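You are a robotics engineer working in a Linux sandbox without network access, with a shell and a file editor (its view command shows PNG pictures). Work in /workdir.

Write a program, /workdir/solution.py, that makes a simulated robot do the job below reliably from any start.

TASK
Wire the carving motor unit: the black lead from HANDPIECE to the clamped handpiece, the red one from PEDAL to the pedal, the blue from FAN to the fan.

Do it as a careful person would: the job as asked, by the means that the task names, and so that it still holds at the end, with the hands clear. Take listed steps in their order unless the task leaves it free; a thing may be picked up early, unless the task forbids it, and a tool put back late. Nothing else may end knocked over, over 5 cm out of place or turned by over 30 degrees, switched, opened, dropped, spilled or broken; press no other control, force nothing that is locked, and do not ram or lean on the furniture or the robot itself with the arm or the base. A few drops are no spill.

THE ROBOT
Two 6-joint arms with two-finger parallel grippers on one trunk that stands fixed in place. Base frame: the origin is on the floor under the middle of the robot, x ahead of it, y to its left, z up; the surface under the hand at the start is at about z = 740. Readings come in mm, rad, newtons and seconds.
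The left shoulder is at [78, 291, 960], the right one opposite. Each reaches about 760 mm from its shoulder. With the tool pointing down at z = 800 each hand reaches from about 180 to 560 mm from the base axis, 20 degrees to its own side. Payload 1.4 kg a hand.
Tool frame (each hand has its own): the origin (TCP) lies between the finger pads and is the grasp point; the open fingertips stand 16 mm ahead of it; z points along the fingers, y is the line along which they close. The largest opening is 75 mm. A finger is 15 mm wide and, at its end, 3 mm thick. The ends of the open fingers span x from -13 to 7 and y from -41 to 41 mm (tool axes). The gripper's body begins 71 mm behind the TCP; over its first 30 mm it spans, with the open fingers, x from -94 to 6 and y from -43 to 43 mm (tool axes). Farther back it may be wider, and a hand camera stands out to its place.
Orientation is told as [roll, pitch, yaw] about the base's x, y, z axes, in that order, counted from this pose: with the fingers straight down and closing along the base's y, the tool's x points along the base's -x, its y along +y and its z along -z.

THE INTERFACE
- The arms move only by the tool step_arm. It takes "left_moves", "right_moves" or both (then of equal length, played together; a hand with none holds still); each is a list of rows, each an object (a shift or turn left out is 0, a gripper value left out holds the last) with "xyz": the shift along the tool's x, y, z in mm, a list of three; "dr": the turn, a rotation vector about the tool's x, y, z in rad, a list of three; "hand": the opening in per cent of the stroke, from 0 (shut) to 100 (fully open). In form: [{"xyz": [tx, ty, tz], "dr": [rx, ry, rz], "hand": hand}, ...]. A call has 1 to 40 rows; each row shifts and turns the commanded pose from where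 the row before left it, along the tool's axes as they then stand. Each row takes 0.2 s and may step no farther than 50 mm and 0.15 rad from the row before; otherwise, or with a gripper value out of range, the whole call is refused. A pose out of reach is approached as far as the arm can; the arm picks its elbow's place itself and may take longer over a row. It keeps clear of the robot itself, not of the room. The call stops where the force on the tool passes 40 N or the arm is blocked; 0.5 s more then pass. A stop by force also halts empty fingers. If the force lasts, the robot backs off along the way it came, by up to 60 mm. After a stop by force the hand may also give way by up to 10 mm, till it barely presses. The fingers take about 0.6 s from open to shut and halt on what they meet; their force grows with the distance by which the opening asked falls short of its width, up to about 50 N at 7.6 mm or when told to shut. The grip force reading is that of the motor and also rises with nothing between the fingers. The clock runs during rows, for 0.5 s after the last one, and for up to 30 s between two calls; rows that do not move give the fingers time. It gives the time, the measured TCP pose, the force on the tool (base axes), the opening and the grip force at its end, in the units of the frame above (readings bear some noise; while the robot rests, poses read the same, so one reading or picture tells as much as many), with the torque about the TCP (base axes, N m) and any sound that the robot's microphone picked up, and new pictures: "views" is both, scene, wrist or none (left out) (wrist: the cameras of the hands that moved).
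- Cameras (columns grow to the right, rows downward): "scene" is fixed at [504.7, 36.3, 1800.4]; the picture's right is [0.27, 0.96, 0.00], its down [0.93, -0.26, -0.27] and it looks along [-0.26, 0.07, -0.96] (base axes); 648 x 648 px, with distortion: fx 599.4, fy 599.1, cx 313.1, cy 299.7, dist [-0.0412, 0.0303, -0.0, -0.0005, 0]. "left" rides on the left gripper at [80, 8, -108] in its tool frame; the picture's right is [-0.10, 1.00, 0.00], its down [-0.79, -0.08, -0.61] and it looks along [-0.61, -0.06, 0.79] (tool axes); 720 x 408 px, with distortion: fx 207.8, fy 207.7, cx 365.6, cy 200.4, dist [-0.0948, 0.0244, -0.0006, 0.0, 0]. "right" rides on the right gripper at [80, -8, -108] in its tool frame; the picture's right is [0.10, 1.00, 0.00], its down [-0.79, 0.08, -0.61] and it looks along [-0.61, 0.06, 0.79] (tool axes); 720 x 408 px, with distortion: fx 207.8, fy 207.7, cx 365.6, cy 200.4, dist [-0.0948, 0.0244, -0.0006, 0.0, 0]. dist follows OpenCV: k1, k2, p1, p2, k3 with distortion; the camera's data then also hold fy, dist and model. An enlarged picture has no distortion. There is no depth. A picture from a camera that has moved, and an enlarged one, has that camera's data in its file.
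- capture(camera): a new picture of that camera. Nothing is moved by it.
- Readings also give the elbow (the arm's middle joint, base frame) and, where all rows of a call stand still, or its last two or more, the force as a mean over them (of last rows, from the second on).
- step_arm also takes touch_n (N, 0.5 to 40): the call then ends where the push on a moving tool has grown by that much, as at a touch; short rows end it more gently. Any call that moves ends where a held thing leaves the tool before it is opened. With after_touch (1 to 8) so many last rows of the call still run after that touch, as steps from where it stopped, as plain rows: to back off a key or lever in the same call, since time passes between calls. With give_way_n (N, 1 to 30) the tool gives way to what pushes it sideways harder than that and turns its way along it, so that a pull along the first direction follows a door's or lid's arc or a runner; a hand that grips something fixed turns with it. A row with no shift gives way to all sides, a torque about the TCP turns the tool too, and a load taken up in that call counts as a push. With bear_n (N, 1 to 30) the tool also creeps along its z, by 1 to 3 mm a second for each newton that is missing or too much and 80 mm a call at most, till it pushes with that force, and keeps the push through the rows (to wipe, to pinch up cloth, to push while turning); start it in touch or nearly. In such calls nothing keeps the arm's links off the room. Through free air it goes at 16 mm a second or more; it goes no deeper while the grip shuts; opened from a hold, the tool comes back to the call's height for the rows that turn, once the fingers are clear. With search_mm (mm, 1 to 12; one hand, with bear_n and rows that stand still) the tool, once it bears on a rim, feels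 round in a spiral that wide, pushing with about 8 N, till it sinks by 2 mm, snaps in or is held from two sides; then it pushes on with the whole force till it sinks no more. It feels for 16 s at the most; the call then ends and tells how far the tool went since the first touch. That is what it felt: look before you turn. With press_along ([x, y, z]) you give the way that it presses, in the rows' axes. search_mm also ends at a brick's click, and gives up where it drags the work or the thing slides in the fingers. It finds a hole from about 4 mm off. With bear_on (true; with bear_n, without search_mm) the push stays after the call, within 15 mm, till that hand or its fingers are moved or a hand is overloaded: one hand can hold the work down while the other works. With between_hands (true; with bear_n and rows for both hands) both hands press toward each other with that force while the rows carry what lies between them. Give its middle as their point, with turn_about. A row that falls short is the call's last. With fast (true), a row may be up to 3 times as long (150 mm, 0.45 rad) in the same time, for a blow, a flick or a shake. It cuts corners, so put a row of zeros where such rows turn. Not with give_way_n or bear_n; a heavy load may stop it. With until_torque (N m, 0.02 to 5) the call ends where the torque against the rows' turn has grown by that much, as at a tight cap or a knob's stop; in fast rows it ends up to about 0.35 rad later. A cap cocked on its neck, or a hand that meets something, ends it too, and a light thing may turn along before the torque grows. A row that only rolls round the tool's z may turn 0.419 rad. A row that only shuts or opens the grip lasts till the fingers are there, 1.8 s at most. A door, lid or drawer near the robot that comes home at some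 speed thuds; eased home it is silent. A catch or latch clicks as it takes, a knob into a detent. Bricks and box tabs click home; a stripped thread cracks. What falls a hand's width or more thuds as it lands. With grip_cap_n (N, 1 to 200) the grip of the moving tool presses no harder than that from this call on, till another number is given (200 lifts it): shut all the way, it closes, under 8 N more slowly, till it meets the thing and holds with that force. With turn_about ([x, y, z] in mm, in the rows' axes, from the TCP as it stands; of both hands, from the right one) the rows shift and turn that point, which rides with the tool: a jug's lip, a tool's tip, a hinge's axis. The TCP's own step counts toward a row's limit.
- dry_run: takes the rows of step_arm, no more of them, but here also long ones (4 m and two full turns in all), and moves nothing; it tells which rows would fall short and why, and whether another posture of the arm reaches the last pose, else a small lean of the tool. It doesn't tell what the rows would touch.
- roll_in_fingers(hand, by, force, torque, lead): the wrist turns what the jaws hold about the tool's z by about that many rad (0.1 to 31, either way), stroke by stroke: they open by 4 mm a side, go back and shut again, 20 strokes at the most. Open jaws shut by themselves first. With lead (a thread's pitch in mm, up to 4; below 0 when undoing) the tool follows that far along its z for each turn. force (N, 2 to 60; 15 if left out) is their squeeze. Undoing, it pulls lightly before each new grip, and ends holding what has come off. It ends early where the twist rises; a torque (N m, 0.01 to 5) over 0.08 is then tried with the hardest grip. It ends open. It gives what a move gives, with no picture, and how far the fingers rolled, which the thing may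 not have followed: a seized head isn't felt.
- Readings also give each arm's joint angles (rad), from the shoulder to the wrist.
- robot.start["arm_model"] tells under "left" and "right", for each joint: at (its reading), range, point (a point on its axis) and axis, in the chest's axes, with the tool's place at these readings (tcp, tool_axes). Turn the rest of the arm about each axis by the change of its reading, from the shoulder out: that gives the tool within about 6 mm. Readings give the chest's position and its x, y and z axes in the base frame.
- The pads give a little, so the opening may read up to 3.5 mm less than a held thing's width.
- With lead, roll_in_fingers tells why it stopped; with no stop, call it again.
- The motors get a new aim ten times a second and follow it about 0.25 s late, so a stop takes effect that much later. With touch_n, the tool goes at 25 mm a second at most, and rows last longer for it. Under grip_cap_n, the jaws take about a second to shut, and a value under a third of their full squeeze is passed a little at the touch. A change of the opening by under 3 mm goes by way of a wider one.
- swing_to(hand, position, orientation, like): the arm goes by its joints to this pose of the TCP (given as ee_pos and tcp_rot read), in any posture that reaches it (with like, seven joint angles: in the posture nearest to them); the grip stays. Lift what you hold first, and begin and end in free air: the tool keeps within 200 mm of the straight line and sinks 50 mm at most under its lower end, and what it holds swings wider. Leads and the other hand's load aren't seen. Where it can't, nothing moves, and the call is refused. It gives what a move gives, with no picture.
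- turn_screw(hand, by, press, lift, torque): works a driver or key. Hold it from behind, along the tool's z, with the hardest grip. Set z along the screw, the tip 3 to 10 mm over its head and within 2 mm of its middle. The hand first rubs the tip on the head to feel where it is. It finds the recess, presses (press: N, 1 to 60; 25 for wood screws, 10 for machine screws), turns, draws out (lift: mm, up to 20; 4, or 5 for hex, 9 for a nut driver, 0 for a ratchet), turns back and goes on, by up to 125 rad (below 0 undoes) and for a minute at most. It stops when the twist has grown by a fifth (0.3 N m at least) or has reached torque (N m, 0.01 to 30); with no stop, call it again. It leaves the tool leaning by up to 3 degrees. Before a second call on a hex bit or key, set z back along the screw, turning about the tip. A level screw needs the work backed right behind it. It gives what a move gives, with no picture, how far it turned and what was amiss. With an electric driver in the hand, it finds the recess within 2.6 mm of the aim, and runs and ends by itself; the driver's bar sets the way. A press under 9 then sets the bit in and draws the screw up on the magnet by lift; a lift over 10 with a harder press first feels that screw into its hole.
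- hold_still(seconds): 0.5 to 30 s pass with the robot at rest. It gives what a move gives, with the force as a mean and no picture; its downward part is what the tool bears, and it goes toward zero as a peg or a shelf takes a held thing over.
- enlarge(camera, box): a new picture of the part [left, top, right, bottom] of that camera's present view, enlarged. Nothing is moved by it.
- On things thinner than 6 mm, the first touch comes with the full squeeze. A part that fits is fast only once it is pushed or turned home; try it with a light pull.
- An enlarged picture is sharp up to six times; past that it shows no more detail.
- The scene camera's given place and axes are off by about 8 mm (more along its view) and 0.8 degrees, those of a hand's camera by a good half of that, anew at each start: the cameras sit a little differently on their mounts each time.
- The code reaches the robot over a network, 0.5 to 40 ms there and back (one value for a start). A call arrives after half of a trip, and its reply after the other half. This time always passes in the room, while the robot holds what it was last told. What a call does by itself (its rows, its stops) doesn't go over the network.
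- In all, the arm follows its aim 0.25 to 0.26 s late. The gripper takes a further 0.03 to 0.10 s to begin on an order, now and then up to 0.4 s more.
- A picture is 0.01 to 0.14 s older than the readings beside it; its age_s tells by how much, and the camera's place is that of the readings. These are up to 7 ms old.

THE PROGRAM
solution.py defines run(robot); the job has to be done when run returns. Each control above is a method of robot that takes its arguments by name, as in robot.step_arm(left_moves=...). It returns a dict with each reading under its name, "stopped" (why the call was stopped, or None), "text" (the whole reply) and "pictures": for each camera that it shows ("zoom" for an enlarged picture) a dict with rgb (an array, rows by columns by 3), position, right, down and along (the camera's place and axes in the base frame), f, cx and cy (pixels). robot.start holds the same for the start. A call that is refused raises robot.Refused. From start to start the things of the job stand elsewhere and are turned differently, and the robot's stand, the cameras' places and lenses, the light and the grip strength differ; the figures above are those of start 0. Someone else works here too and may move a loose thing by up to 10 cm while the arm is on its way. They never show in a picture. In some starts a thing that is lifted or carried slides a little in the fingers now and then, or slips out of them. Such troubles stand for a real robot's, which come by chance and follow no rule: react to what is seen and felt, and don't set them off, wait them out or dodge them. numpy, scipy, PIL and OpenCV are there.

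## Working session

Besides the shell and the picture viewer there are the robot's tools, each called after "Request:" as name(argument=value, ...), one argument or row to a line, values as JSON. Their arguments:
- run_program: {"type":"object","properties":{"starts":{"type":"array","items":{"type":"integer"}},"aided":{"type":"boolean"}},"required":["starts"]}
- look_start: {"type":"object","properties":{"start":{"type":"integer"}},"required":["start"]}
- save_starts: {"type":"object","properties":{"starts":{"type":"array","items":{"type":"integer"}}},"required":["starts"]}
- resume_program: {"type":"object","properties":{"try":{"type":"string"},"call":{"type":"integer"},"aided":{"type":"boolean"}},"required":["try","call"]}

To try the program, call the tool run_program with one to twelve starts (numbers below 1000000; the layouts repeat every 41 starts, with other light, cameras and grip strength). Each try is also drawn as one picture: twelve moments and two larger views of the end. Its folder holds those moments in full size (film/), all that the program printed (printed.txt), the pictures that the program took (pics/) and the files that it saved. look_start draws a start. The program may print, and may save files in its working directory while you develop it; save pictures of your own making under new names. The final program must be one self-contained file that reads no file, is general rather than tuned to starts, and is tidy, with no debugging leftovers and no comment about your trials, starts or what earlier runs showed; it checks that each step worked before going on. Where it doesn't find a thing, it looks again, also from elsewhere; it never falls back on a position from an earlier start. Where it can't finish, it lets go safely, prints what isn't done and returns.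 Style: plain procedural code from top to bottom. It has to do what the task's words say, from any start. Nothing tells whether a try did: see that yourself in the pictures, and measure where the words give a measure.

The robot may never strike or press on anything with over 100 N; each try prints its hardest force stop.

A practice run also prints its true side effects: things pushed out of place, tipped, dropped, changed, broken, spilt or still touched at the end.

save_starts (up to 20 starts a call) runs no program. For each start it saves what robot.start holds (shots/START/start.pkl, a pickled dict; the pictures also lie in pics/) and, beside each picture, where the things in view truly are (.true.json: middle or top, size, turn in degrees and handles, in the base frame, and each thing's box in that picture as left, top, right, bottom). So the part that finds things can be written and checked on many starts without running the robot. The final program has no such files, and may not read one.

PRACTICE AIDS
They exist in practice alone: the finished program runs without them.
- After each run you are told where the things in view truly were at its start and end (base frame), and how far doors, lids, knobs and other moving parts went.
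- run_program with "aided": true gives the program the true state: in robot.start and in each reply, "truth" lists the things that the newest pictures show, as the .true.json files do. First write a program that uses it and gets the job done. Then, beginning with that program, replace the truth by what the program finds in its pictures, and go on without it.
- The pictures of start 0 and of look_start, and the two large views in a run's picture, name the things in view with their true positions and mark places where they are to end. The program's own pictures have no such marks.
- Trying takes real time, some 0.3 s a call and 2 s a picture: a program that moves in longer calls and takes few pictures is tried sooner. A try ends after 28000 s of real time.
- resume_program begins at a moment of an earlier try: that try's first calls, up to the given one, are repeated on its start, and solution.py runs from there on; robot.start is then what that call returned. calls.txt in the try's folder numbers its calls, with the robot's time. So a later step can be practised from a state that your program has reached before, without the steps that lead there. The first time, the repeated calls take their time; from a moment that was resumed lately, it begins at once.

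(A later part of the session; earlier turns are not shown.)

```bash
cd /workdir && ls && wc -l src/*.py && cat build.sh bx.sh && cat src/a_base.py
```

```text
aims.py
build.sh
bx.sh
chk.py
e1.py
e2.py
e3.py
ed.py
exp.py
exp_head.py
exp_head2.py
g3.py
g4.py
g5.py
lib.py
maps.py
mapsof.py
mkcache.py
mkpol.py
mont.py
mz.py
nud.py
off.py
pics
pol.pkl
pv.py
pw.py
runs
shots
solution.py
solution_033.py
solution_041.py
src
src_016
src_019
src_030
src_033
src_037
src_041
start0
sv.sh
svc
svtest.py
t1.py
t10.py
t11.py
t12.py
t13.py
t14.py
t15.py
t16.py
t17.py
t18.py
t19.py
t2.py
t20.py
t21.py
t22.py
t23.py
t24.py
t25.py
t26.py
t27.py
t28.py
t29.py
t3.py
t30.py
t31.py
t32.py
t33.py
t34.py
t35.py
t36.py
t37.py
t38.py
t39.py
t4.py
t40.py
t41.py
t42.py
t43.py
t44.py
t45.py
t46.py
t47.py
t48.py
t48.sh
t49.py
t5.py
t50.py
t51.py
t52.py
t53.py
t54.py
t54.sh
t55.py
t56.py
t57.py
t58.py
t59.py
t6.py
t60.py
t61.py
t62.py
t63.py
t64.py
t65.py
t66.py
t67.py
t68.py
t69.py
t7.py
t70.py
t71.py
t8.py
t9.py
tmp
tr.sh
trace.txt
trn.sh
v1.py
v2.py
v3.py
v4.py
  432 src/a_base.py
  118 src/b_calib.py
  124 src/c_sockets.py
  171 src/d_plugs.py
   52 src/dev.py
   32 src/devtrace.py
  193 src/e_plan.py
  262 src/f_handle.py
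   17 src/inject.py
   20 src/x_collect.py
    5 src/x_exp.py
   36 src/x_resume.py
   26 src/y_setup.py
   73 src/z_main.py
 1561 total
cd /workdir; cat src/[a-w]_*.py src/y_setup.py src/z_main.py > solution.py
if [ "$1" != final ]; then cat src/dev.py >> solution.py; else python - <<'P'
s=open('/workdir/solution.py').read().rstrip()+'\n'; open('/workdir/solution.py','w').write(s)
P
fi
cd /workdir; cat src/[a-w]_*.py src/y_setup.py src/z_main.py src/x_resume.py src/x_exp.py > solution.py
"""Wire the carving motor unit: black to the handpiece, red to the pedal, blue to the fan.

The arms first calibrate themselves on the room's straight edges, their own fingertips and the
sockets.  Then, lead by lead: grip one plug, hoist the lead clear of the others and lay its far
plug before the socket it is meant for.  Each plug is gripped with the hand leaning back (after
laying it elsewhere if need be), aimed by the hand's camera, pressed in until it snaps and tried
with a light pull.  The bench is looked over before each plug and after the last.
Lengths are in mm.  The bench frame has x toward the devices and z up.
"""
import itertools

import cv2
import numpy as np
from scipy import ndimage
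from scipy.optimize import least_squares
from scipy.spatial import cKDTree
from scipy.spatial.transform import Rotation

SIDE = {"left": 1, "right": -1}
OTHER = {"left": "right", "right": "left"}
X, Y, Z = np.eye(3)
BENCH = 740.0

# The job, and the measures of its things.
LEADS = {"black": ("HANDPIECE", "handpiece"), "red": ("PEDAL", "pedal"), "blue": ("FAN", "fan")}
ORDER = [name for pair in LEADS.values() for name in pair]
SOCKET_HEIGHT = {"HANDPIECE": 41.0, "PEDAL": 41.0, "FAN": 41.0, "handpiece": 46.0, "pedal": 25.0, "fan": 32.5}
PLUG_HALF = np.array([15.0, 7.5, 7.5])
PIN = 10.0
LEAD_REACH = 370.0
LEAD_HANG = 475.0

# The robot.
JOINTS = [0, 1, 3, 4, 5, 6]
FINGERS_DOWN = np.diag([-1.0, 1.0, -1.0])
STROKE = 75.0
OPEN = 28.0
TIP_X, TIP_Z = 7.0, 16.0
GRIP_HEIGHT = 5.5
CUT_OFF = 243
SHOULDER_SLAB = ([-200, -420, 600], [163, 420, 850])
FRICTION_LAG = np.array([0.008, 0.015, 0.014, 0.013, 0.011, 0.011])
STIFFNESS = 1000 * np.array([80, 80, 80, 13, 10, 10])
# Expected size of an arm's errors: joint zeros, camera place, camera turn, base turn, base place.
ERROR_SPREAD = np.r_[np.radians([1.5, 1.5, 1.5, 4, 4, 4]), [3] * 3, np.radians([0.4] * 3 + [1] * 3), [5] * 3]

# The way of working.
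NOSE_UP = 2.0
STEEPEST = 57.0
CARRY = BENCH + 140
VIEW_SHIFTS = [(0, 0, 0), (-20, 60, 0), (15, -60, 15)]
SIGHTING_PLACES = [(-20, 27, 32), (-20, -27, 32), (-35, 40, 55), (-35, -40, 55)]
# Where to aim, outward of a socket and above it, try by try; each hand first allows for how it yields to the side.
AIMS = [(0, 1), (2, 3), (-3, 1), (0, 6), (0, -2.5), (4, 0)]
YIELD = {"left": 2.0, "right": 0.5}
# Forces (N) that press a plug home, each with how far the hand rocks (degrees).
PRESSES = [(4, 0), (8, 0), (12, 0), (15, 0), (15, 5), (17, 10), (19, 5), (19, -4)]
# Depths and forces that pull a plug out; the last ones press it home again if it doesn't come.
PULLS = [(-50, 0), (-25, -11), (-15, -16), (-15, -21), (0, 0), (3, 17), (0, 0)]
SNAG = 18.0
ROUNDS = 30

# All that the program has learnt so far; prepare() lists it.
state = {}


# ---------------------------------------------------------------- kinematics

def turn(vector):
    return Rotation.from_rotvec(vector).as_matrix()


def turn_vector(matrix):
    return Rotation.from_matrix(matrix).as_rotvec()


def unit(vector):
    return vector / np.linalg.norm(vector, axis=-1, keepdims=True)


def heading(yaw):
    return np.array([np.cos(np.radians(yaw)), np.sin(np.radians(yaw)), 0.0])


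def bearing(vector):
    return np.degrees(np.arctan2(vector[..., 1], vector[..., 0]))


def attitude(lean, yaw=0.0, roll=0.0):
    """Tool axes with the fingers raised by lean toward the heading yaw, rolled about it (degrees)."""
    angles = np.stack(np.broadcast_arrays(-lean, roll, yaw), -1)
    return Rotation.from_euler("yxz", angles, degrees=True).as_matrix() @ FINGERS_DOWN


def chain(hand, angles, errors=None):
    """TCP, tool axes, joint points and joint axes for rows of joint readings."""
    model = state["model"][hand]
    errors = state["errors"][hand] if errors is None else errors
    angles = np.atleast_2d(angles) + errors[:6] - model["at"]
    base = turn(errors[12:15])
    axes = np.tile(base, (len(angles), 1, 1))
    shift = np.tile(model["point"][0] - base @ model["point"][0] + errors[15:18], (len(angles), 1))
    points, directions = [], []
    for point, direction, angle in zip(model["point"], model["axis"], angles.T[:, :, None, None]):
        points.append(axes @ point + shift)
        directions.append(axes @ direction)
        cross = np.cross(np.eye(3), direction)
        axes = axes @ (np.eye(3) + np.sin(angle) * cross + (1 - np.cos(angle)) * (cross @ cross))
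        shift = points[-1] - axes @ point
    return axes @ model["tcp"] + shift, axes @ model["tool"], np.stack(points, 1), np.stack(directions, 1)


def jacobian(tcp, points, directions):
    return np.concatenate([np.cross(directions, tcp[:, None] - points), directions], 2).transpose(0, 2, 1)


def postures(hand, places, attitudes):
    """Joint readings nearest to the given tool poses, and whether each pose is reached."""
    model = state["model"][hand]
    places, attitudes = np.reshape(places, (-1, 3)), np.reshape(attitudes, (-1, 3, 3))
    low, high = (model["range"] + [0.06, -0.06]).T
    away = places - model["point"][0]
    angles = np.tile([0.0, 0.4, 2.0, 0.5, 1.57, 0.0], (len(places), 1))
    angles[:, 0] = np.arctan2(away[:, 1], away[:, 0]) * model["axis"][0][2]
    weight = np.r_[[0.01] * 3, [1.0] * 3]
    free = np.ones_like(angles)
    for _ in range(30):
        tcp, axes, points, directions = chain(hand, angles)
        miss = np.c_[places - tcp, turn_vector(attitudes @ axes.transpose(0, 2, 1))] * weight
        if np.abs(miss).max() < 1e-4:
            break
        slope = jacobian(tcp, points, directions) * weight[:, None]
        pull = np.einsum("nij,ni->nj", slope, miss)
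        free = ~((angles <= low) & (pull < 0) | (angles >= high) & (pull > 0))
        slope = slope * free[:, None]
        step = np.linalg.solve(slope.transpose(0, 2, 1) @ slope + 0.003 * np.eye(6), (pull * free)[..., None])[..., 0]
        angles = np.clip(angles + step / np.maximum(1, np.abs(step).max(1, keepdims=True) / 0.4), low, high)
    return angles, np.abs(miss).max(1) < 0.005


def tool_pose(hand):
    tcp, axes, _, _ = chain(hand, state["angles"][hand])
    return tcp[0], axes[0]


def read_pose(hand):
    place, angles = state["reply"][hand + "_ee_pos"], state["reply"][hand + "_tcp_rot"]
    return np.array(place), Rotation.from_euler("xyz", angles).as_matrix() @ FINGERS_DOWN


def mount(hand, errors=None):
    """Place and axes of the hand's camera in the tool frame."""
    errors = state["errors"][hand] if errors is None else errors
    place, axes = state["mount"][hand]
    return place + errors[6:9], turn(errors[9:12]) @ axes


def camera_poses(hand, angles, errors=None):
    tcp, axes, _, _ = chain(hand, angles, errors)
    place, camera = mount(hand, errors)
    return tcp + axes @ place, axes @ camera


def tip_depth(axes, gap):
    """How far the lowest corner of the fingertips lies under the TCP."""
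    return np.abs(axes[..., 2, :]) @ [TIP_X, gap / 2 + 2, TIP_Z]


# ---------------------------------------------------------------- clearance

def hand_spheres(gap):
    """Spheres (x, y, z, radius in the tool frame) that outline the fingers, gripper and camera."""
    spheres = []
    for side in (1, -1):
        rear = [(7, 3, 16), (7, 9, -8), (7, 22, -45), (7, 23, -62)]
        middle = [(-7, 3, 16), (-15, 9, -8), (-45, 22, -60)]
        for edge in (rear, middle, np.linspace((-13, 3, 16), (-94, 12, -55), 5)):
            for a, b in zip(edge, edge[1:]):
                spheres += [(x, side * (gap / 2 + y), z, 0) for x, y, z in np.linspace(a, b, 4)]
        spheres += [(x, side * 37, -77, 7) for x in np.linspace(2, -84, 6)]
    spheres += [(-42, 0, z, 33) for z in (-110, -135, -165)] + [(-74, 0, -100, 20), (-74, 0, -125, 20)]
    spheres += [(x, 0, -118, 12) for x in (10, 35, 60)] + [(93, y, -118, 16) for y in (-8, 8)]
    return np.array(spheres, float)


def clearance(hand, angles, gap, boxes):
    """For each posture, the least distance from the hand and wrist to the boxes (low, high)."""
    tcp, axes, points, directions = chain(hand, angles)
    spheres = hand_spheres(gap)
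    wrist = tcp + axes @ [-43.0, 0.0, -166.0]
    outward = directions[:, 4] * SIDE[hand]
    arm = [wrist + outward * 45, wrist + outward * 62, points[:, 3], points[:, 3] * 0.75 + points[:, 2] * 0.25]
    centres = np.concatenate([tcp[:, None] + spheres[:, :3] @ axes.transpose(0, 2, 1), np.stack(arm, 1)], 1)
    radii = np.r_[spheres[:, 3], 36, 34, 48, 42]
    least = np.full(len(tcp), 1000.0)
    for low, high in boxes:
        beyond = np.maximum(low - centres, centres - high)
        distance = np.linalg.norm(np.maximum(beyond, 0), axis=2) + np.minimum(beyond.max(2), 0)
        least = np.minimum(least, (distance - radii).min(1))
    return least


def device_boxes():
    """The devices with their trays, placed by their sockets."""
    sockets = state["sockets"]
    if len(sockets) < 6:
        return []
    middle = np.mean([sockets[pair[0]] for pair in LEADS.values()], axis=0)
    shapes = [(middle, 0, 125, -115, 115, 120), (middle, 35, 90, -80, -20, 136), (middle, -11, 125, -127, 127, 3),
              (sockets["fan"], -2, 110, -40, 110, 194), (sockets["fan"], -11, 110, -52, 122, 3),
              (sockets["pedal"], 0, 135, -45, 45, 50), (sockets["pedal"], -11, 135, -57, 57, 3),
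              (sockets["handpiece"], 45, 160, -20, 20, 66), (sockets["handpiece"], 22, 160, -40, 40, 12),
              (sockets["handpiece"], 13, 160, -50, 50, 3)]
    boxes = [([at[0] + near, at[1] + right, BENCH - 20], [at[0] + far, at[1] + left, BENCH + top])
             for at, near, far, right, left, top in shapes]
    return boxes + [(sockets["handpiece"] - [0, 14, 14], sockets["handpiece"] + [150, 14, 14])]


def obstacles():
    """What the hands keep clear of: the robot's shelf, the devices, and the plugs in them with their cable ends."""
    filled = [state["sockets"][name] for name in state["plugged"]]
    return ([SHOULDER_SLAB] + device_boxes() + [(at - [42, 9, 9], at + [0, 9, 9]) for at in filled]
            + [(at - [85, 6, 50], at + [0, 6, 0]) for at in filled])


# ---------------------------------------------------------------- motion

def note(reply):
    state["reply"] = reply
    state["sounds"] += str(reply.get("heard", ""))
    for hand in SIDE:
        state["angles"][hand] = np.array(reply[hand + "_joint angles"])[JOINTS]
    return reply


def finger_gap(hand):
    return state["reply"][hand + "_finger_gap"]


def step(hand, rows, **options):
    """One call of step_arm.  False if it ended early or fell short."""
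    reply = note(state["robot"].step_arm(**{hand + "_moves": rows}, **options))
    upset = SIDE if reply["stopped"] else [hand] if "out of reach" in reply["text"] else []
    for each in upset:
        state["aim"][each], state["aim_known"][each] = read_pose(each), False
        state["command"][each] = state["angles"][each]
    return not upset


def command(hand, path, gap=None, rest=2, **options):
    """Command the joint postures of the path, one row each, then let the arm settle."""
    rows = []
    place, axes = state["aim"][hand]
    for goal, goal_axes in zip(*chain(hand, path, np.zeros(18))[:2]):
        spin = turn_vector(axes.T @ goal_axes)
        parts = int(max(np.linalg.norm(goal - place) / 49, np.linalg.norm(spin) / 0.148)) + 1
        for _ in range(parts):
            rows.append({"xyz": (axes.T @ (goal - place) / parts).tolist(), "dr": (spin / parts).tolist()})
            axes = axes @ turn(spin / parts)
        place = goal
    if gap is not None:
        rows[0]["hand"] = 100 * gap / STROKE
    rows += [{}] * rest
    state["aim"][hand] = place, axes
    state["command"][hand] = path[-1]
    return all(step(hand, rows[first:first + 40], **options) for first in range(0, len(rows), 40))


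def follow(hand, path, **options):
    """Go through the postures, commanding each joint ahead by the lag that its friction causes."""
    lag = state["lag"][hand]
    drift, led = np.zeros(6), []
    for before, angles in zip(np.vstack([state["angles"][hand], path]), path):
        drift = np.clip(drift + (angles - before) / 0.005, -1, 1)
        led.append(angles + drift * np.where(drift > 0, lag[0], lag[1]))
    travelled = np.abs(path[-1] - state["angles"][hand])
    arrived = command(hand, np.array(led), **options)
    if arrived and tool_pose(hand)[0][2] > BENCH + 25:
        seen = np.clip((led[-1] - state["angles"][hand]) * drift, 0, 0.05)
        for way, moved in enumerate((drift == 1, drift == -1)):
            lag[way] += 0.25 * (seen - lag[way]) * (moved & (travelled > 0.03))
    return arrived


def line_path(hand, poses, pace):
    """Postures along straight lines through the poses, about pace apart and easing at the end."""
    places = np.array([tool_pose(hand)[0]] + [place for place, _ in poses])
    attitudes = np.array([tool_pose(hand)[1]] + [axes for _, axes in poses])
    spins = turn_vector(attitudes[1:] @ attitudes[:-1].transpose(0, 2, 1))
    lengths = np.maximum(np.linalg.norm(np.diff(places, axis=0), axis=1) / pace, np.linalg.norm(spins, axis=1) / 0.125)
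    marks = np.r_[0, np.cumsum(lengths + 1e-6)]
    left = np.r_[np.arange(0.75, marks[-1], 1.0)[::-1], min(0.2, marks[-1] / 2), 0]
    along = np.interp(marks[-1] - left, marks, np.arange(len(marks)))
    leg = np.minimum(along.astype(int), len(spins) - 1)
    share = (along - leg)[:, None]
    between = places[leg] * (1 - share) + places[leg + 1] * share
    return postures(hand, between, turn(spins[leg] * share) @ attitudes[leg])[0]


def move(hand, place, axes, pace=20, **options):
    return follow(hand, line_path(hand, [(place, axes)], pace), **options)


def travel(hand, place, axes, floor=BENCH + 90, pace=40, gap=None, **options):
    """Go to a pose by the lowest clear way that crosses the bench no lower than floor."""
    start, start_axes = tool_pose(hand)
    if np.linalg.norm(place - start) < 8 and np.linalg.norm(turn_vector(axes @ start_axes.T)) < 0.05 and gap is None:
        return True
    width = max(finger_gap(hand), gap or 0)
    best = None
    for rise, back in itertools.product((0, 30, 70, 120), (0, 40, -40, 90)):
        over = [np.r_[end[:2], max(end[2], floor + rise)] for end in (start, place)]
        poses = [(over[0], start_axes), (over[0] - back * X, start_axes), (over[1] - back * X, axes), (over[1], axes)]
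        path = line_path(hand, poses + [(place, axes)], pace)
        room = clearance(hand, np.vstack([state["angles"][hand], (path[1:] + path[:-1]) / 2, path]), width, obstacles())
        spare = room.min() - min(15, room[0] - 1, room[-1] - 1)
        if best is None or spare > best[0]:
            best = spare, path
        if spare >= 0:
            break
    arrived = follow(hand, best[1], gap=gap, **options)
    if not state["aim_known"][hand] and clearance(hand, state["angles"][hand], width, obstacles())[0] > 25:
        renew_aim(hand)
    return arrived


def carry(hand, place, axes, pace):
    """Take a plug to a pose, the higher the farther it goes, so that its cable doesn't shove the other plug."""
    distance = np.linalg.norm((place - tool_pose(hand)[0])[:2])
    travel(hand, place, axes, floor=min(CARRY, BENCH + 30 + 0.55 * distance), pace=pace)


def tip_height(hand):
    tcp, axes = tool_pose(hand)
    return tcp[2] - tip_depth(axes, 2 * PLUG_HALF[1]) - BENCH


def touch_down(hand, place, axes):
    """Lower the hand by small steps, from just over place, till the fingertips rest lightly on something."""
    move(hand, place + 4 * Z, axes, pace=6)
    path, _ = postures(hand, place + np.outer(np.arange(4, -21, -3), Z), [axes] * 9)
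    path += state["command"][hand] - path[0]
    for higher, lower in zip(path, path[1:]):
        before = tip_height(hand)
        if not command(hand, [lower], rest=1):
            return bool(state["reply"]["stopped"])
        if before - tip_height(hand) < 1.3:
            return command(hand, [higher], rest=0)
    return False


def renew_aim(hand):
    """Make the commanded pose known again by swinging to where the hand is."""
    reply, pose = state["reply"], read_pose(hand)
    try:
        note(state["robot"].swing_to(hand=hand, position=reply[hand + "_ee_pos"], orientation=reply[hand + "_tcp_rot"]))
    except state["robot"].Refused:
        return
    state["aim"][hand], state["aim_known"][hand] = pose, True


def set_gap(hand, gap):
    for _ in range(3):
        step(hand, [{"hand": 100 * gap / STROKE}, {}, {}])
        if not state["reply"]["stopped"]:
            break
    return finger_gap(hand)


def park(hand):
    travel(hand, np.array([265.0, SIDE[hand] * 420, BENCH + 235]), attitude(5))


# ---------------------------------------------------------------- pictures

def to_pixels(picture, points):
    """Pixels of points given in the camera's axes."""
    depth = np.maximum(points[..., 2], 1e-3)
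    x, y = points[..., 0] / depth, points[..., 1] / depth
    k1, k2, p1, p2, k3 = picture.get("dist", np.zeros(5))
    r2 = x * x + y * y
    gain = 1 + r2 * (k1 + r2 * (k2 + r2 * k3))
    x, y = x * gain + 2 * p1 * x * y + p2 * (r2 + 2 * x * x), y * gain + p1 * (r2 + 2 * y * y) + 2 * p2 * x * y
    return np.stack([x * picture["f"] + picture["cx"], y * picture.get("fy", picture["f"]) + picture["cy"]], -1)


def to_rays(picture, pixels):
    fx, fy = picture["f"], picture.get("fy", picture["f"])
    matrix = np.array([[fx, 0, picture["cx"]], [0, fy, picture["cy"]], [0, 0, 1]])
    flat = cv2.undistortPointsIter(np.array(pixels, float).reshape(-1, 1, 2), matrix, picture.get("dist"), None, None,
                                   (cv2.TERM_CRITERIA_COUNT, 40, 0))[:, 0]
    return unit(np.c_[flat, np.ones(len(flat))])


def shoot(hand, points=None):
    """A picture from the hand's camera: the whole view, or enlarged on the given points."""
    if points is None:
        picture = state["robot"].capture(camera=hand)["pictures"][hand]
    else:
        lens = state["lens"][hand]
        size = np.array(lens["rgb"].shape[1::-1])
        place, axes = camera_poses(hand, state["angles"][hand])
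        pixels = np.clip(to_pixels(lens, (np.asarray(points) - place[0]) @ axes[0]), 0, size)
        half = size * np.clip((np.ptp(pixels, axis=0) / size).max(), 1 / 6, 0.7) / 2
        middle = np.clip((pixels.min(0) + pixels.max(0)) / 2, half, size - half)
        box = [int(edge) for edge in np.r_[middle - half, middle + half]]
        picture = state["robot"].enlarge(camera=hand, box=box)["pictures"]["zoom"]
    return dict(picture, hand=hand, angles=state["angles"][hand])


def corners(middle, half):
    return middle + np.array(list(itertools.product((-1, 1), repeat=3))) * half


def viewpoint(picture):
    place, axes = camera_poses(picture["hand"], picture["angles"])
    return place[0], axes[0]


def grid(origin, down, rows, across, columns):
    return origin + np.asarray(rows)[:, None, None] * down + np.asarray(columns)[None, :, None] * across


def sample(picture, points, camera=None):
    """The picture's colours at a grid of points, and which of the points it shows."""
    place, axes = camera or viewpoint(picture)
    pixels = np.clip(to_pixels(picture, (points - place) @ axes), -9, 9999).astype(np.float32)
    shown = ((pixels > 0) & (pixels < np.array(picture["rgb"].shape[1::-1]) - 1)).all(-1)
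    colours = cv2.remap(picture["rgb"], pixels, None, cv2.INTER_LINEAR, borderMode=cv2.BORDER_REPLICATE)
    return colours.astype(np.float32), shown
```

```bash
cd /workdir && cat src/e_plan.py src/z_main.py
```

```text
# ---------------------------------------------------------------- planning

def room_from_leads(points, skip=None):
    """Distance on the bench from each point to the nearest lead, but for the one skipped."""
    mapped = np.vstack([[[9999, 9999]]] + [state["map"][colour] for colour in LEADS if colour != skip])
    return cKDTree(mapped).query(points[..., :2])[0]


def usable(hand, places, attitudes, margin, boxes=None):
    """Which of the tool poses the arm reaches with that much room round it."""
    angles, reached = postures(hand, places, attitudes)
    reached[reached] = clearance(hand, angles[reached], OPEN, boxes or obstacles()) > margin
    return reached


def grasp_poses(grasp, middles, yaws):
    """For plugs lying so: where the TCP grips each, where it first looks from, and the tool's axes."""
    frames = attitude(0, np.asarray(yaws) + grasp["flip"], grasp["roll"]) @ FINGERS_DOWN
    axes = frames @ attitude(grasp["lean"])
    forward, up = frames[..., 0], frames[..., 2]
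    height = grasp["lift"] + tip_depth(axes, 2 * PLUG_HALF[1]) - PLUG_HALF[2]
    places = middles - grasp["ahead"] * forward + up * (height / up[..., 2])[..., None]
    return places, places + 75 * up + max(0, 25 - 0.7 * grasp["lean"]) * forward, axes


def graspable(grasp, middles, yaws, margin=5):
    """Which of the plugs lying so can be gripped with that grasp."""
    places, overs, axes = grasp_poses(grasp, np.reshape(middles, (-1, 3)), np.atleast_1d(yaws))
    good = np.ones(len(places), bool)
    for share in (0, 1, 0.3, 0.6):
        if good.any():
            good[good] = usable(grasp["hand"], (places + share * (overs - places))[good], axes[good], margin)
    return good


def surely_graspable(grasp, plug):
    return graspable(grasp, [plug["middle"]] * 2, [plug["yaw"] - 3, plug["yaw"] + 3]).all()


def mishaps(grasp):
    """How often a like grasp has failed since the last plug went in."""
    return sum(other["hand"] == grasp["hand"] and abs(other["lean"] - grasp["lean"]) < 4 for other in state["failed"])


def plugging_grasps(name):
    """The grasps with which a hand can press a plug home into the socket, best first."""
    socket, grasps = state["sockets"][name], []
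    for hand in sorted(SIDE, key=lambda hand: -SIDE[hand] * socket[1]):
        for lean in (36, 44, 27, 48, 18):
            for ahead in (15, 18):
                grasp = {"hand": hand, "lean": lean, "ahead": ahead, "roll": 0, "flip": 0, "lift": 0}
                place, _, axes = grasp_poses(dict(grasp, lean=lean + NOSE_UP), socket - PLUG_HALF[0] * X, 0)
                if usable(hand, place + [[0, 0, 0], [-30, 0, 0], [-30, 27, 32], [-30, -27, 32]], [axes] * 4, 5).all():
                    grasps.append(grasp)
                    break
    return sorted(grasps, key=lambda grasp: (mishaps(grasp), grasp["ahead"]))


def room_for_fingers(colour, middles, yaws):
    """Distance from the axis of each plug lying so to the other leads."""
    along = attitude(0, np.atleast_1d(yaws))[:, None, :, 0] * np.linspace(-16, 20, 7)[:, None]
    return room_from_leads(np.reshape(middles, (-1, 1, 3)) + along, colour).min(1)


def plan_plugging(plug, name):
    """A grasp that takes the plug straight into the socket, or None.  Other leads matter less after each shift."""
    if room_for_fingers(plug["colour"], plug["middle"], plug["yaw"])[0] < OPEN / 2 + 3 - 5 * len(state["laid"]):
        return None
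    return next((grasp for grasp in plugging_grasps(name) if surely_graspable(grasp, plug)), None)


def shifting_grasps(plug):
    """The grasps that can lift the plug where it lies, with the fingertips above other leads: (cost, grasp)."""
    along, across, crowding = heading(plug["yaw"]), heading(plug["yaw"] + 90), {}
    for offset in (0, -5, 5, -9, 9):
        pads = grid(plug["middle"], along, np.array([-6, 0, 6]) + offset, across, [-8, 0, 8])
        crowding[offset] = abs(offset) + 6 * max(0, 5 - room_from_leads(pads, plug["colour"]).min())
    offset = min(crowding, key=crowding.get)
    grasps = []
    choices = itertools.product(SIDE, (0, 15, 30, 45), (0, 12, -12, 24, -24), (0, 180), (4, 8.5))
    for hand, lean, roll, flip, lift in choices:
        grasp = {"hand": hand, "lean": lean, "ahead": 2 + lean / 10 + (offset if flip else -offset),
                 "roll": roll, "flip": flip, "lift": lift - abs(roll) / 8}
        grasps.append((1.5 * abs(roll) + flip / 4 + abs(lean - 15) / 3 + 20 * (lift - 4) + 25 * mishaps(grasp), grasp))
    return sorted(grasps, key=lambda pair: pair[0])


def resting_spots(plug, name):
    """Where the plug might be laid so that it can be gripped for its socket: middles, headings and costs."""
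    forward, aside, turned = np.meshgrid([-240, -180, -120, -80, -50, -30, -15, 0, 20, 40, 60, 80, 100, 120, 140, 170],
                                         [-140, -110, -85, -65, -45, -22, 0, 22, 45, 65, 85, 110, 140],
                                         np.arange(-120, 121, 15))
    middles = plug["middle"] + np.outer(forward, heading(plug["yaw"])) + np.outer(aside, heading(plug["yaw"] + 90))
    yaws = plug["yaw"] + turned.ravel()
    # The springy cable trails behind a plug drawn aside; pushed back, it bows and turns the plug to the devices.
    pushed, drawn = np.maximum(0, -forward), np.maximum(0, forward)
    trailing = np.degrees(np.arctan2(aside, 110 + np.abs(aside) / 2 + drawn))
    strain = turned - trailing + np.clip(plug["yaw"] + trailing, -5.5 * np.sqrt(pushed), 5.5 * np.sqrt(pushed))
    anchored = partner(name) in state["plugged"]
    costs = (pushed + 0.4 * drawn + 0.6 * np.abs(aside) + strain ** 2 / (3 if anchored else 8)).ravel()
    free = on_bench(middles, 40) & ~at_devices(middles, 18)
    fits, roomy = np.zeros((2, len(yaws)), bool)
    for grasp, (good, margin) in itertools.product(plugging_grasps(name), ((fits, 8), (roomy, 17))):
        untried = free & ~good & (costs < 500) & (np.cos(np.radians(yaws)) > -0.7)
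        if untried.any():
            good[untried] = graspable(grasp, middles[untried], yaws[untried], margin)
    costs += ndimage.convolve1d(1.0 - fits.reshape(turned.shape), [10, 45, 60, 45, 10]).ravel() + 50 * ~roomy
    costs += 2 * ~fits * np.linalg.norm(middles - state["sockets"][name] + 55 * X, axis=1)
    for laid in state["laid"]:
        costs += 150 * (np.linalg.norm(middles - laid["middle"], axis=1) + np.abs(yaws - laid["yaw"]) < 30)
    costs += 6 * np.maximum(0, 28 - room_for_fingers(plug["colour"], middles, yaws))
    costs += 60 * strands_between(middles[:, 1], name, 20)
    if anchored:
        spans = np.linalg.norm(middles - state["sockets"][partner(name)] + 40 * X, axis=1)
        costs += 2 * np.maximum(0, spans - LEAD_REACH)
    best = np.flatnonzero(free)[np.argsort(costs[free])[:200]]
    return middles[best], yaws[best], costs[best]


def plan_shift(plug, name):
    """How to lay the plug where it can be gripped for its socket: the grasp and the plug as laid, or None."""
    state["laid"].append(plug)
    middles, yaws, costs = resting_spots(plug, name)
    best, least = None, np.inf
    for cost, grasp in shifting_grasps(plug):
        hopeful = np.flatnonzero(costs + cost < least)
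        if len(hopeful) and surely_graspable(grasp, plug):
            hopeful = hopeful[graspable(dict(grasp, roll=0), middles[hopeful], yaws[hopeful], 8)]
            if len(hopeful):
                spot = hopeful[costs[hopeful].argmin()]
                best, least = (grasp, dict(plug, middle=middles[spot], yaw=yaws[spot])), cost + costs[spot]
    return best


def landing_spot(name, aside):
    """Where to lay a hanging plug before its socket, toward the given side: free of other leads and easy to grip."""
    spots = grid(under(name), X, [-70, -60, -85, -100, -120], aside, [45, 20, 70]).reshape(-1, 3)
    yaws = np.full(len(spots), -25 * aside[1])
    merit = np.minimum(room_for_fingers(colour_for(name), spots, yaws), 30) - np.arange(len(spots))
    merit += 30 * np.any([graspable(grasp, spots, yaws, 12) for grasp in plugging_grasps(name)], axis=0)
    merit += 100 * on_bench(spots, 60)
    for earlier in state["landings"]:
        merit -= 20 * (np.linalg.norm(spots - earlier, axis=1) < 20)
    state["landings"].append(spots[merit.argmax()])
    return state["landings"][-1]


def under(name):
    """The middle of a plug that lay on the bench right under the socket."""
    return np.r_[state["sockets"][name][:2], BENCH + PLUG_HALF[2]]


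def colour_for(name):
    return next(colour for colour, pair in LEADS.items() if name in pair)


def partner(name):
    return next(pair[1 - pair.index(name)] for pair in LEADS.values() if name in pair)


def strands_between(y, name, margin=0):
    """How many plugged-in cable ends cross the bench between y and both sockets of this socket's lead."""
    low, high = sorted(state["sockets"][end][1] for end in (name, partner(name)))
    strands, y = np.array([state["sockets"][other][1] for other in state["plugged"]]), np.asarray(y)[..., None]
    return ((y - margin < strands) & (strands < low) | (high < strands) & (strands < y + margin)).sum(-1)


def is_lost(name, assigned):
    """Whether the plug for this socket is out of sight, or lies where no hand can grip it."""
    plug = assigned.get(name)
    return plug is None or not any(surely_graspable(grasp, plug) for _, grasp in shifting_grasps(plug))


def is_trapped(name, assigned):
    """Whether the plug for this socket is lost, or lies beyond a lead that is plugged in."""
    return is_lost(name, assigned) or strands_between(assigned[name]["middle"][1], name, 30) > 0


def assign_plugs(loose):
    """Which loose plug is for which free socket: the shortest ways in all.  Its cable stands in for an unseen plug."""
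    assigned = {}
    for colour, pair in LEADS.items():
        free = [name for name in pair if name not in state["plugged"]]
        places = [plug["middle"][:2] for plug in loose[colour]]
        if len(state["map"][colour]):
            places.append(np.median(state["map"][colour], axis=0))
        orders = list(itertools.permutations(free))
        ways = [sum(np.sum((place - state["sockets"][name][:2]) ** 2) for name, place in zip(names, places))
                for names in orders]
        assigned.update(zip(orders[np.argmin(ways)], loose[colour]))
    return assigned


def next_socket(assigned, tries):
    """The socket to fill next: of the first unfinished lead, the one whose plug is easier to take."""
    def difficulty(name):
        if name not in assigned:
            return 2500 + 300 * tries[name]
        return (1500 * is_trapped(name, assigned) + 500 * (plan_plugging(assigned[name], name) is None)
                + 300 * tries[name] + abs(assigned[name]["middle"][1] - state["sockets"][name][1]))

    for pair in LEADS.values():
        free = [name for name in pair if name not in state["plugged"]]
        if free:
            return min(free, key=difficulty)
    return None


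def wire_up():
    """Plug the leads in, one after the other, looking the bench over before each step and after the last."""
    tries, view = dict.fromkeys(ORDER, 0), 0
    for _ in range(ROUNDS):
        assigned = assign_plugs(map_bench(VIEW_SHIFTS[view % len(VIEW_SHIFTS)]))
        name = next_socket(assigned, tries)
        if name is None:
            return
        tries[name] += 1
        view = 0 if name in assigned else view + 1
        if view == 1:
            continue
        if tries[name] % 5 and not is_lost(name, assigned):
            held = take(name, assigned[name], lay_first=tries[name] % 5 == 3)
        else:
            # A plug that can't be had is laid anew, by hoisting the lead at its other end.
            name = partner(name)
            held = unplug(name) if name in state["plugged"] else name in assigned and take(name, assigned[name])
        if held:
            connect(name, *held)


def get_bearings():
    """Calibrate the arms, and find the sockets and the bench; False if a socket can't be found."""
    for hand in SIDE:
        park(hand)
    for hand in SIDE:
        look_round(hand)
    if not any(survey_sockets(np.array(shift)) for shift in VIEW_SHIFTS):
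        return False
    map_bench()
    for hand in SIDE:
        touch_bench(hand)
    return True


def withdraw():
    """Put down what is still held and take both hands clear, the lower one first."""
    for hand in sorted(SIDE, key=lambda hand: tool_pose(hand)[0][2]):
        if holds_plug(hand):
            travel(hand, under("HANDPIECE") + [-90, 0, 20], attitude(30), pace=15)
            let_go(hand, 60 * Z)
        park(hand)


def run(robot):
    prepare(robot)
    try:
        if get_bearings():
            wire_up()
        else:
            print("The six sockets were not all found.")
    except robot.Refused as refusal:
        print("The robot refused a call:", refusal)
    withdraw()
    for name in ORDER:
        if name not in state["plugged"]:
            print(f"Not done: the {colour_for(name)} lead is not in the socket {name}.")
```

```bash
cd /workdir && cat src/f_handle.py
```

```text
# ---------------------------------------------------------------- handling

def holds_plug(hand):
    """Whether the fingers stand as far apart as a plug is wide, across its flats or its edges."""
    return 11.5 < finger_gap(hand) < 21


def let_go(hand, rise):
    """Open the fingers and draw the hand away by rise."""
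    set_gap(hand, OPEN)
    place, axes = tool_pose(hand)
    move(hand, place + rise, axes, pace=15)


def approach(plug, grasp):
    """Bring the hand over the plug, following it if it lies elsewhere; how to grip it then, or None."""
    hand = grasp["hand"]
    park(OTHER[hand])
    for _ in range(3):
        _, over, axes = grasp_poses(grasp, plug["middle"], plug["yaw"])
        travel(hand, over, axes, gap=OPEN)
        expected, plug = plug, look_near(hand, plug)
        if plug is None:
            break
        yaws = plug["yaw"] + np.array([0, 5, -5, 10, -10])
        good = graspable(grasp, [plug["middle"]] * len(yaws), yaws, 1)
        if not good.any():
            break
        plug["yaw"] = yaws[good.argmax()]
        off = np.linalg.norm(plug["middle"] - expected["middle"])
        if off < 15 and heading(plug["yaw"]) @ heading(expected["yaw"]) > 0.96:
            return plug
    return None


def straddle(plug, grasp):
    """Lower the open fingers round the plug; its middle, judged by where they meet the bench, or None."""
    hand, middle = grasp["hand"], plug["middle"]
    place, over, axes = grasp_poses(grasp, middle, plug["yaw"])
    sight = camera_poses(hand, state["angles"][hand])[0][0] - middle
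    for _ in range(3):
        move(hand, place + 0.3 * (over - place), axes, pace=15)
        if abs((tool_pose(hand)[0] - place) @ axes[:, 1]) < 3:
            break
    if grasp["lift"]:
        move(hand, place - Z, axes, pace=6)
        return middle
    touch_down(hand, place, axes)
    level = tip_height(hand)
    if level > 2 * PLUG_HALF[2] - 2:
        return None
    # An arm that sags is nearer to the bench than it reads, and so is the plug along the line of sight.
    nearer = sight / sight[2] * np.clip(level - 1.5, -3, 5) * [1, 1, 0]
    aim = place + level * Z
    for _ in range(2):
        miss = (tool_pose(hand)[0] - place - nearer) @ heading(plug["yaw"])
        if abs(miss) < 2:
            break
        aim = aim - 0.7 * miss * heading(plug["yaw"])
        follow(hand, line_path(hand, [(aim + 14 * Z, axes), (aim, axes)], 6), rest=3)
    return np.r_[(middle + nearer)[:2], BENCH + level + GRIP_HEIGHT]


def seize(hand, middle, yaw):
    """Shut the fingers on a plug that lies so; gives its middle and direction in the tool frame."""
    set_gap(hand, 0)
    tcp, axes = tool_pose(hand)
    return (middle - tcp) @ axes * [1, 0, 1], unit(heading(yaw) @ axes * [1, 0, 1])


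def pick(plug, grasp):
    """Grip the plug and lift it a little; how it sits in the hand, or None with the hand empty."""
    hand, plug = grasp["hand"], approach(plug, grasp)
    if plug:
        place, over, axes = grasp_poses(grasp, plug["middle"], plug["yaw"])
        middle = straddle(plug, grasp)
        grip = None if middle is None else seize(hand, middle, plug["yaw"])
        if holds_plug(hand):
            move(hand, place + 0.45 * (over - place), axes, pace=12)
        if holds_plug(hand):
            return grip
        let_go(hand, over - tool_pose(hand)[0])
    state["failed"].append(grasp)
    return None


def lay_down(grasp, plug, grip):
    """Lay the held plug as plug tells; how it then lies, or None."""
    hand = grasp["hand"]
    place, over, axes = grasp_poses(dict(grasp, roll=0), plug["middle"], plug["yaw"])
    place[2] = max(place[2], (plug["middle"] - axes @ grip[0])[2])
    carry(hand, place + 0.4 * (over - place), axes, pace=15)
    move(hand, place, axes, pace=10)
    let_go(hand, over - place)
    state["laid"].append(plug)
    seen = look_near(hand, plug)
    return seen if seen and heading(seen["yaw"]) @ heading(plug["yaw"]) > 0 else None


def aloft(hand, spot, height):
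    """A pose that lets the held lead hang with its lower end so high over the spot."""
    place = np.r_[spot[:2], BENCH + LEAD_HANG + height]
    attitudes = attitude(np.arange(85, 116, 10), bearing(place - state["model"][hand]["point"][0]) / 2)
    reached = postures(hand, [place] * len(attitudes), attitudes)[1]
    return place, attitudes[reached.argmax() if reached.any() else -1]


def hoist(name, grasp):
    """Lift the lead clear of the others by the plug held for this socket; lay its other plug before its own socket."""
    hand, socket, home = grasp["hand"], state["sockets"][name], state["sockets"][partner(name)]
    aside = np.sign(socket[1] - home[1]) * Y
    spot = landing_spot(partner(name), aside) + (25 + grasp["lean"] / 2) * X
    travel(hand, *aloft(hand, socket - 60 * X - 50 * aside, 150), pace=20, touch_n=SNAG)
    if not holds_plug(hand):
        return
    travel(hand, *aloft(hand, spot, 100), pace=10)
    # The hanging plug has to stop swinging before it is set down.
    note(state["robot"].hold_still(seconds=8))
    move(hand, *aloft(hand, spot + 10 * aside, -95), pace=8)
    travel(hand, np.array([socket[0] - 70, home[1], BENCH + 210]) + 235 * aside, attitude(grasp["lean"]), pace=15)


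def pin_place(hand, tip):
    tcp, axes = tool_pose(hand)
    return tcp + axes @ tip


def line_up(hand, tip, target, axes):
    """Glide the pin's tip along the socket's axis to the target; gives how far beside it the tip ends."""
    offset = np.zeros(3)
    for _ in range(4):
        place = target + offset - axes @ tip
        follow(hand, line_path(hand, [(place - 16 * X, axes), (place, axes)], 6), rest=4)
        miss = (pin_place(hand, tip) - target) * [0, 1, 1]
        if np.linalg.norm(miss) < 1.2:
            break
        offset = np.clip(offset - 0.7 * miss, -6, 6)
    return np.linalg.norm(miss)


def strained(hand, tip, targets, axes, forces):
    """Postures with the pin's tip at the targets, the soft joints set ahead by what these forces along x bend them."""
    angles, _ = postures(hand, targets - axes @ tip, [axes] * len(targets))
    tcp, now, points, directions = chain(hand, angles)
    return angles + jacobian(tcp + now @ tip, points, directions)[:, 0] * np.array(forces)[:, None] / STIFFNESS


def snapped(mark):
    """Whether a plug has been heard to snap in since that mark in the sounds, and not to pop out again."""
    return "snap" in state["sounds"][mark:].split("pop")[-1]


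def press_home(hand, tip, hole, lean):
    """Feel for the socket with the lined-up plug, and press and rock it till it snaps.

    Then try it with a light pull, and press it to the bottom once more.
    """
    ahead = state["command"][hand] - state["angles"][hand]
    mark = len(state["sounds"])

    def push(depths, forces, rock=0):
        axes = attitude(min(lean + rock, STEEPEST))
        command(hand, strained(hand, tip, hole + np.outer(depths, X), axes, forces) + ahead, rest=1)
        return pin_place(hand, tip) - hole

    def ease(depth, force, rock):
        return push(depth - np.array([0.1, 0.25]) * force, [force / 2, 0], rock)[0]

    at = push([-4], [0.3])
    for depth in np.arange(-1.5, 22, 2.5):
        before, at = at, push([depth], [0.3])
        if depth - at[0] > 2 and at[0] - before[0] < 1.2:
            break
    else:
        return
    for force, rock in PRESSES:
        at = push(at[0] + np.array([1, 2]), [force - 2, force], rock)
        if snapped(mark) or np.linalg.norm(at[1:]) > 4 + force / 4 or "force" in str(state["reply"]["stopped"]):
            break
    seated = ease(at[0], force, rock)
    if snapped(mark):
        push([seated - 1], [-3], rock)
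        at = push(np.linspace(seated, at[0], 4), np.linspace(0, force, 4), rock)
        ease(at[0], force, rock)


def plug_in(name, grasp, grip):
    """Carry the held plug to the socket and press it in; True once it has snapped in and is let go."""
    hand, (middle, direction) = grasp["hand"], grip
    tip = middle + (PLUG_HALF[0] + PIN) * direction
    lean = np.degrees(np.arctan2(direction[2], -direction[0])) + NOSE_UP
    leans = lean - np.array([0, 2, 4, 6])
    lean = leans[postures(hand, state["sockets"][name] - 25 * X - attitude(leans) @ tip, attitude(leans))[1].argmax()]
    socket = sight_socket(hand, name, tip, attitude(lean))
    mark = len(state["sounds"])
    for across, up in AIMS:
        if socket is None or not holds_plug(hand):
            break
        hole = socket + [0, SIDE[hand] * (YIELD[hand] + across), up]
        if line_up(hand, tip, hole - 7 * X, attitude(lean)) < 4 and holds_plug(hand):
            press_home(hand, tip, hole, lean)
        if snapped(mark):
            state["plugged"][name] = grasp, pin_place(hand, tip) - (PLUG_HALF[0] + PIN) * X
            state.update(failed=[], laid=[])
            let_go(hand, np.array([-15, 0, 60]))
            return True
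        place, now = tool_pose(hand)
        move(hand, place + (hole - pin_place(hand, tip) - 18) * X, now, pace=8, rest=0)
    return False


def unplug(name):
    """Pull a plug out again, gripping it as it was put in: the grasp and how it sits in the hand, or None."""
    grasp, middle = state["plugged"].pop(name)
    hand = grasp["hand"]
    place, over, axes = grasp_poses(grasp, middle, 0)
    park(OTHER[hand])
    travel(hand, over, axes, gap=OPEN)
    move(hand, place, axes, pace=8)
    grip = seize(hand, middle, 0)
    axes, seat, mark = tool_pose(hand)[1], pin_place(hand, grip[0]), len(state["sounds"])
    for depth, force in PULLS:
        if holds_plug(hand) and "pop" not in state["sounds"][mark:]:
            shares = np.array([0.6, 1])
            command(hand, strained(hand, grip[0], seat + np.outer(shares * depth, X), axes, shares * force), rest=1)
    if "pop" not in state["sounds"][mark:]:
        state["plugged"][name] = grasp, middle
    elif holds_plug(hand):
        move(hand, place - 50 * X, axes, pace=12)
        return grasp, grip
    let_go(hand, over - tool_pose(hand)[0])
    return None


def take(name, plug, lay_first=False):
    """Grip a plug for its socket, laying it elsewhere first if need be: the grasp and how it is held, or None."""
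    grasp = None if lay_first else plan_plugging(plug, name)
    if grasp is None:
        plan = plan_shift(plug, name)
        grip = plan and pick(plug, plan[0])
        plug = grip and lay_down(*plan, grip)
        grasp = plug and plan_plugging(plug, name)
    grip = grasp and pick(plug, grasp)
    return grip and (grasp, grip)


def connect(name, grasp, grip):
    """Put the held plug into the socket, or else back on the bench."""
    if partner(name) not in state["plugged"]:
        hoist(name, grasp)
    if plug_in(name, grasp, grip):
        return
    if not holds_plug(grasp["hand"]):
        let_go(grasp["hand"], -15 * X)
        return
    state["failed"].append(grasp)
    below = {"colour": colour_for(name), "middle": under(name) - 70 * X, "yaw": 0}
    middles, yaws, costs = resting_spots(below, name)
    spot = np.argmin(costs + 1000 * ~graspable(grasp, middles, yaws, 8))
    lay_down(grasp, dict(below, middle=middles[spot], yaw=yaws[spot]), grip)
```

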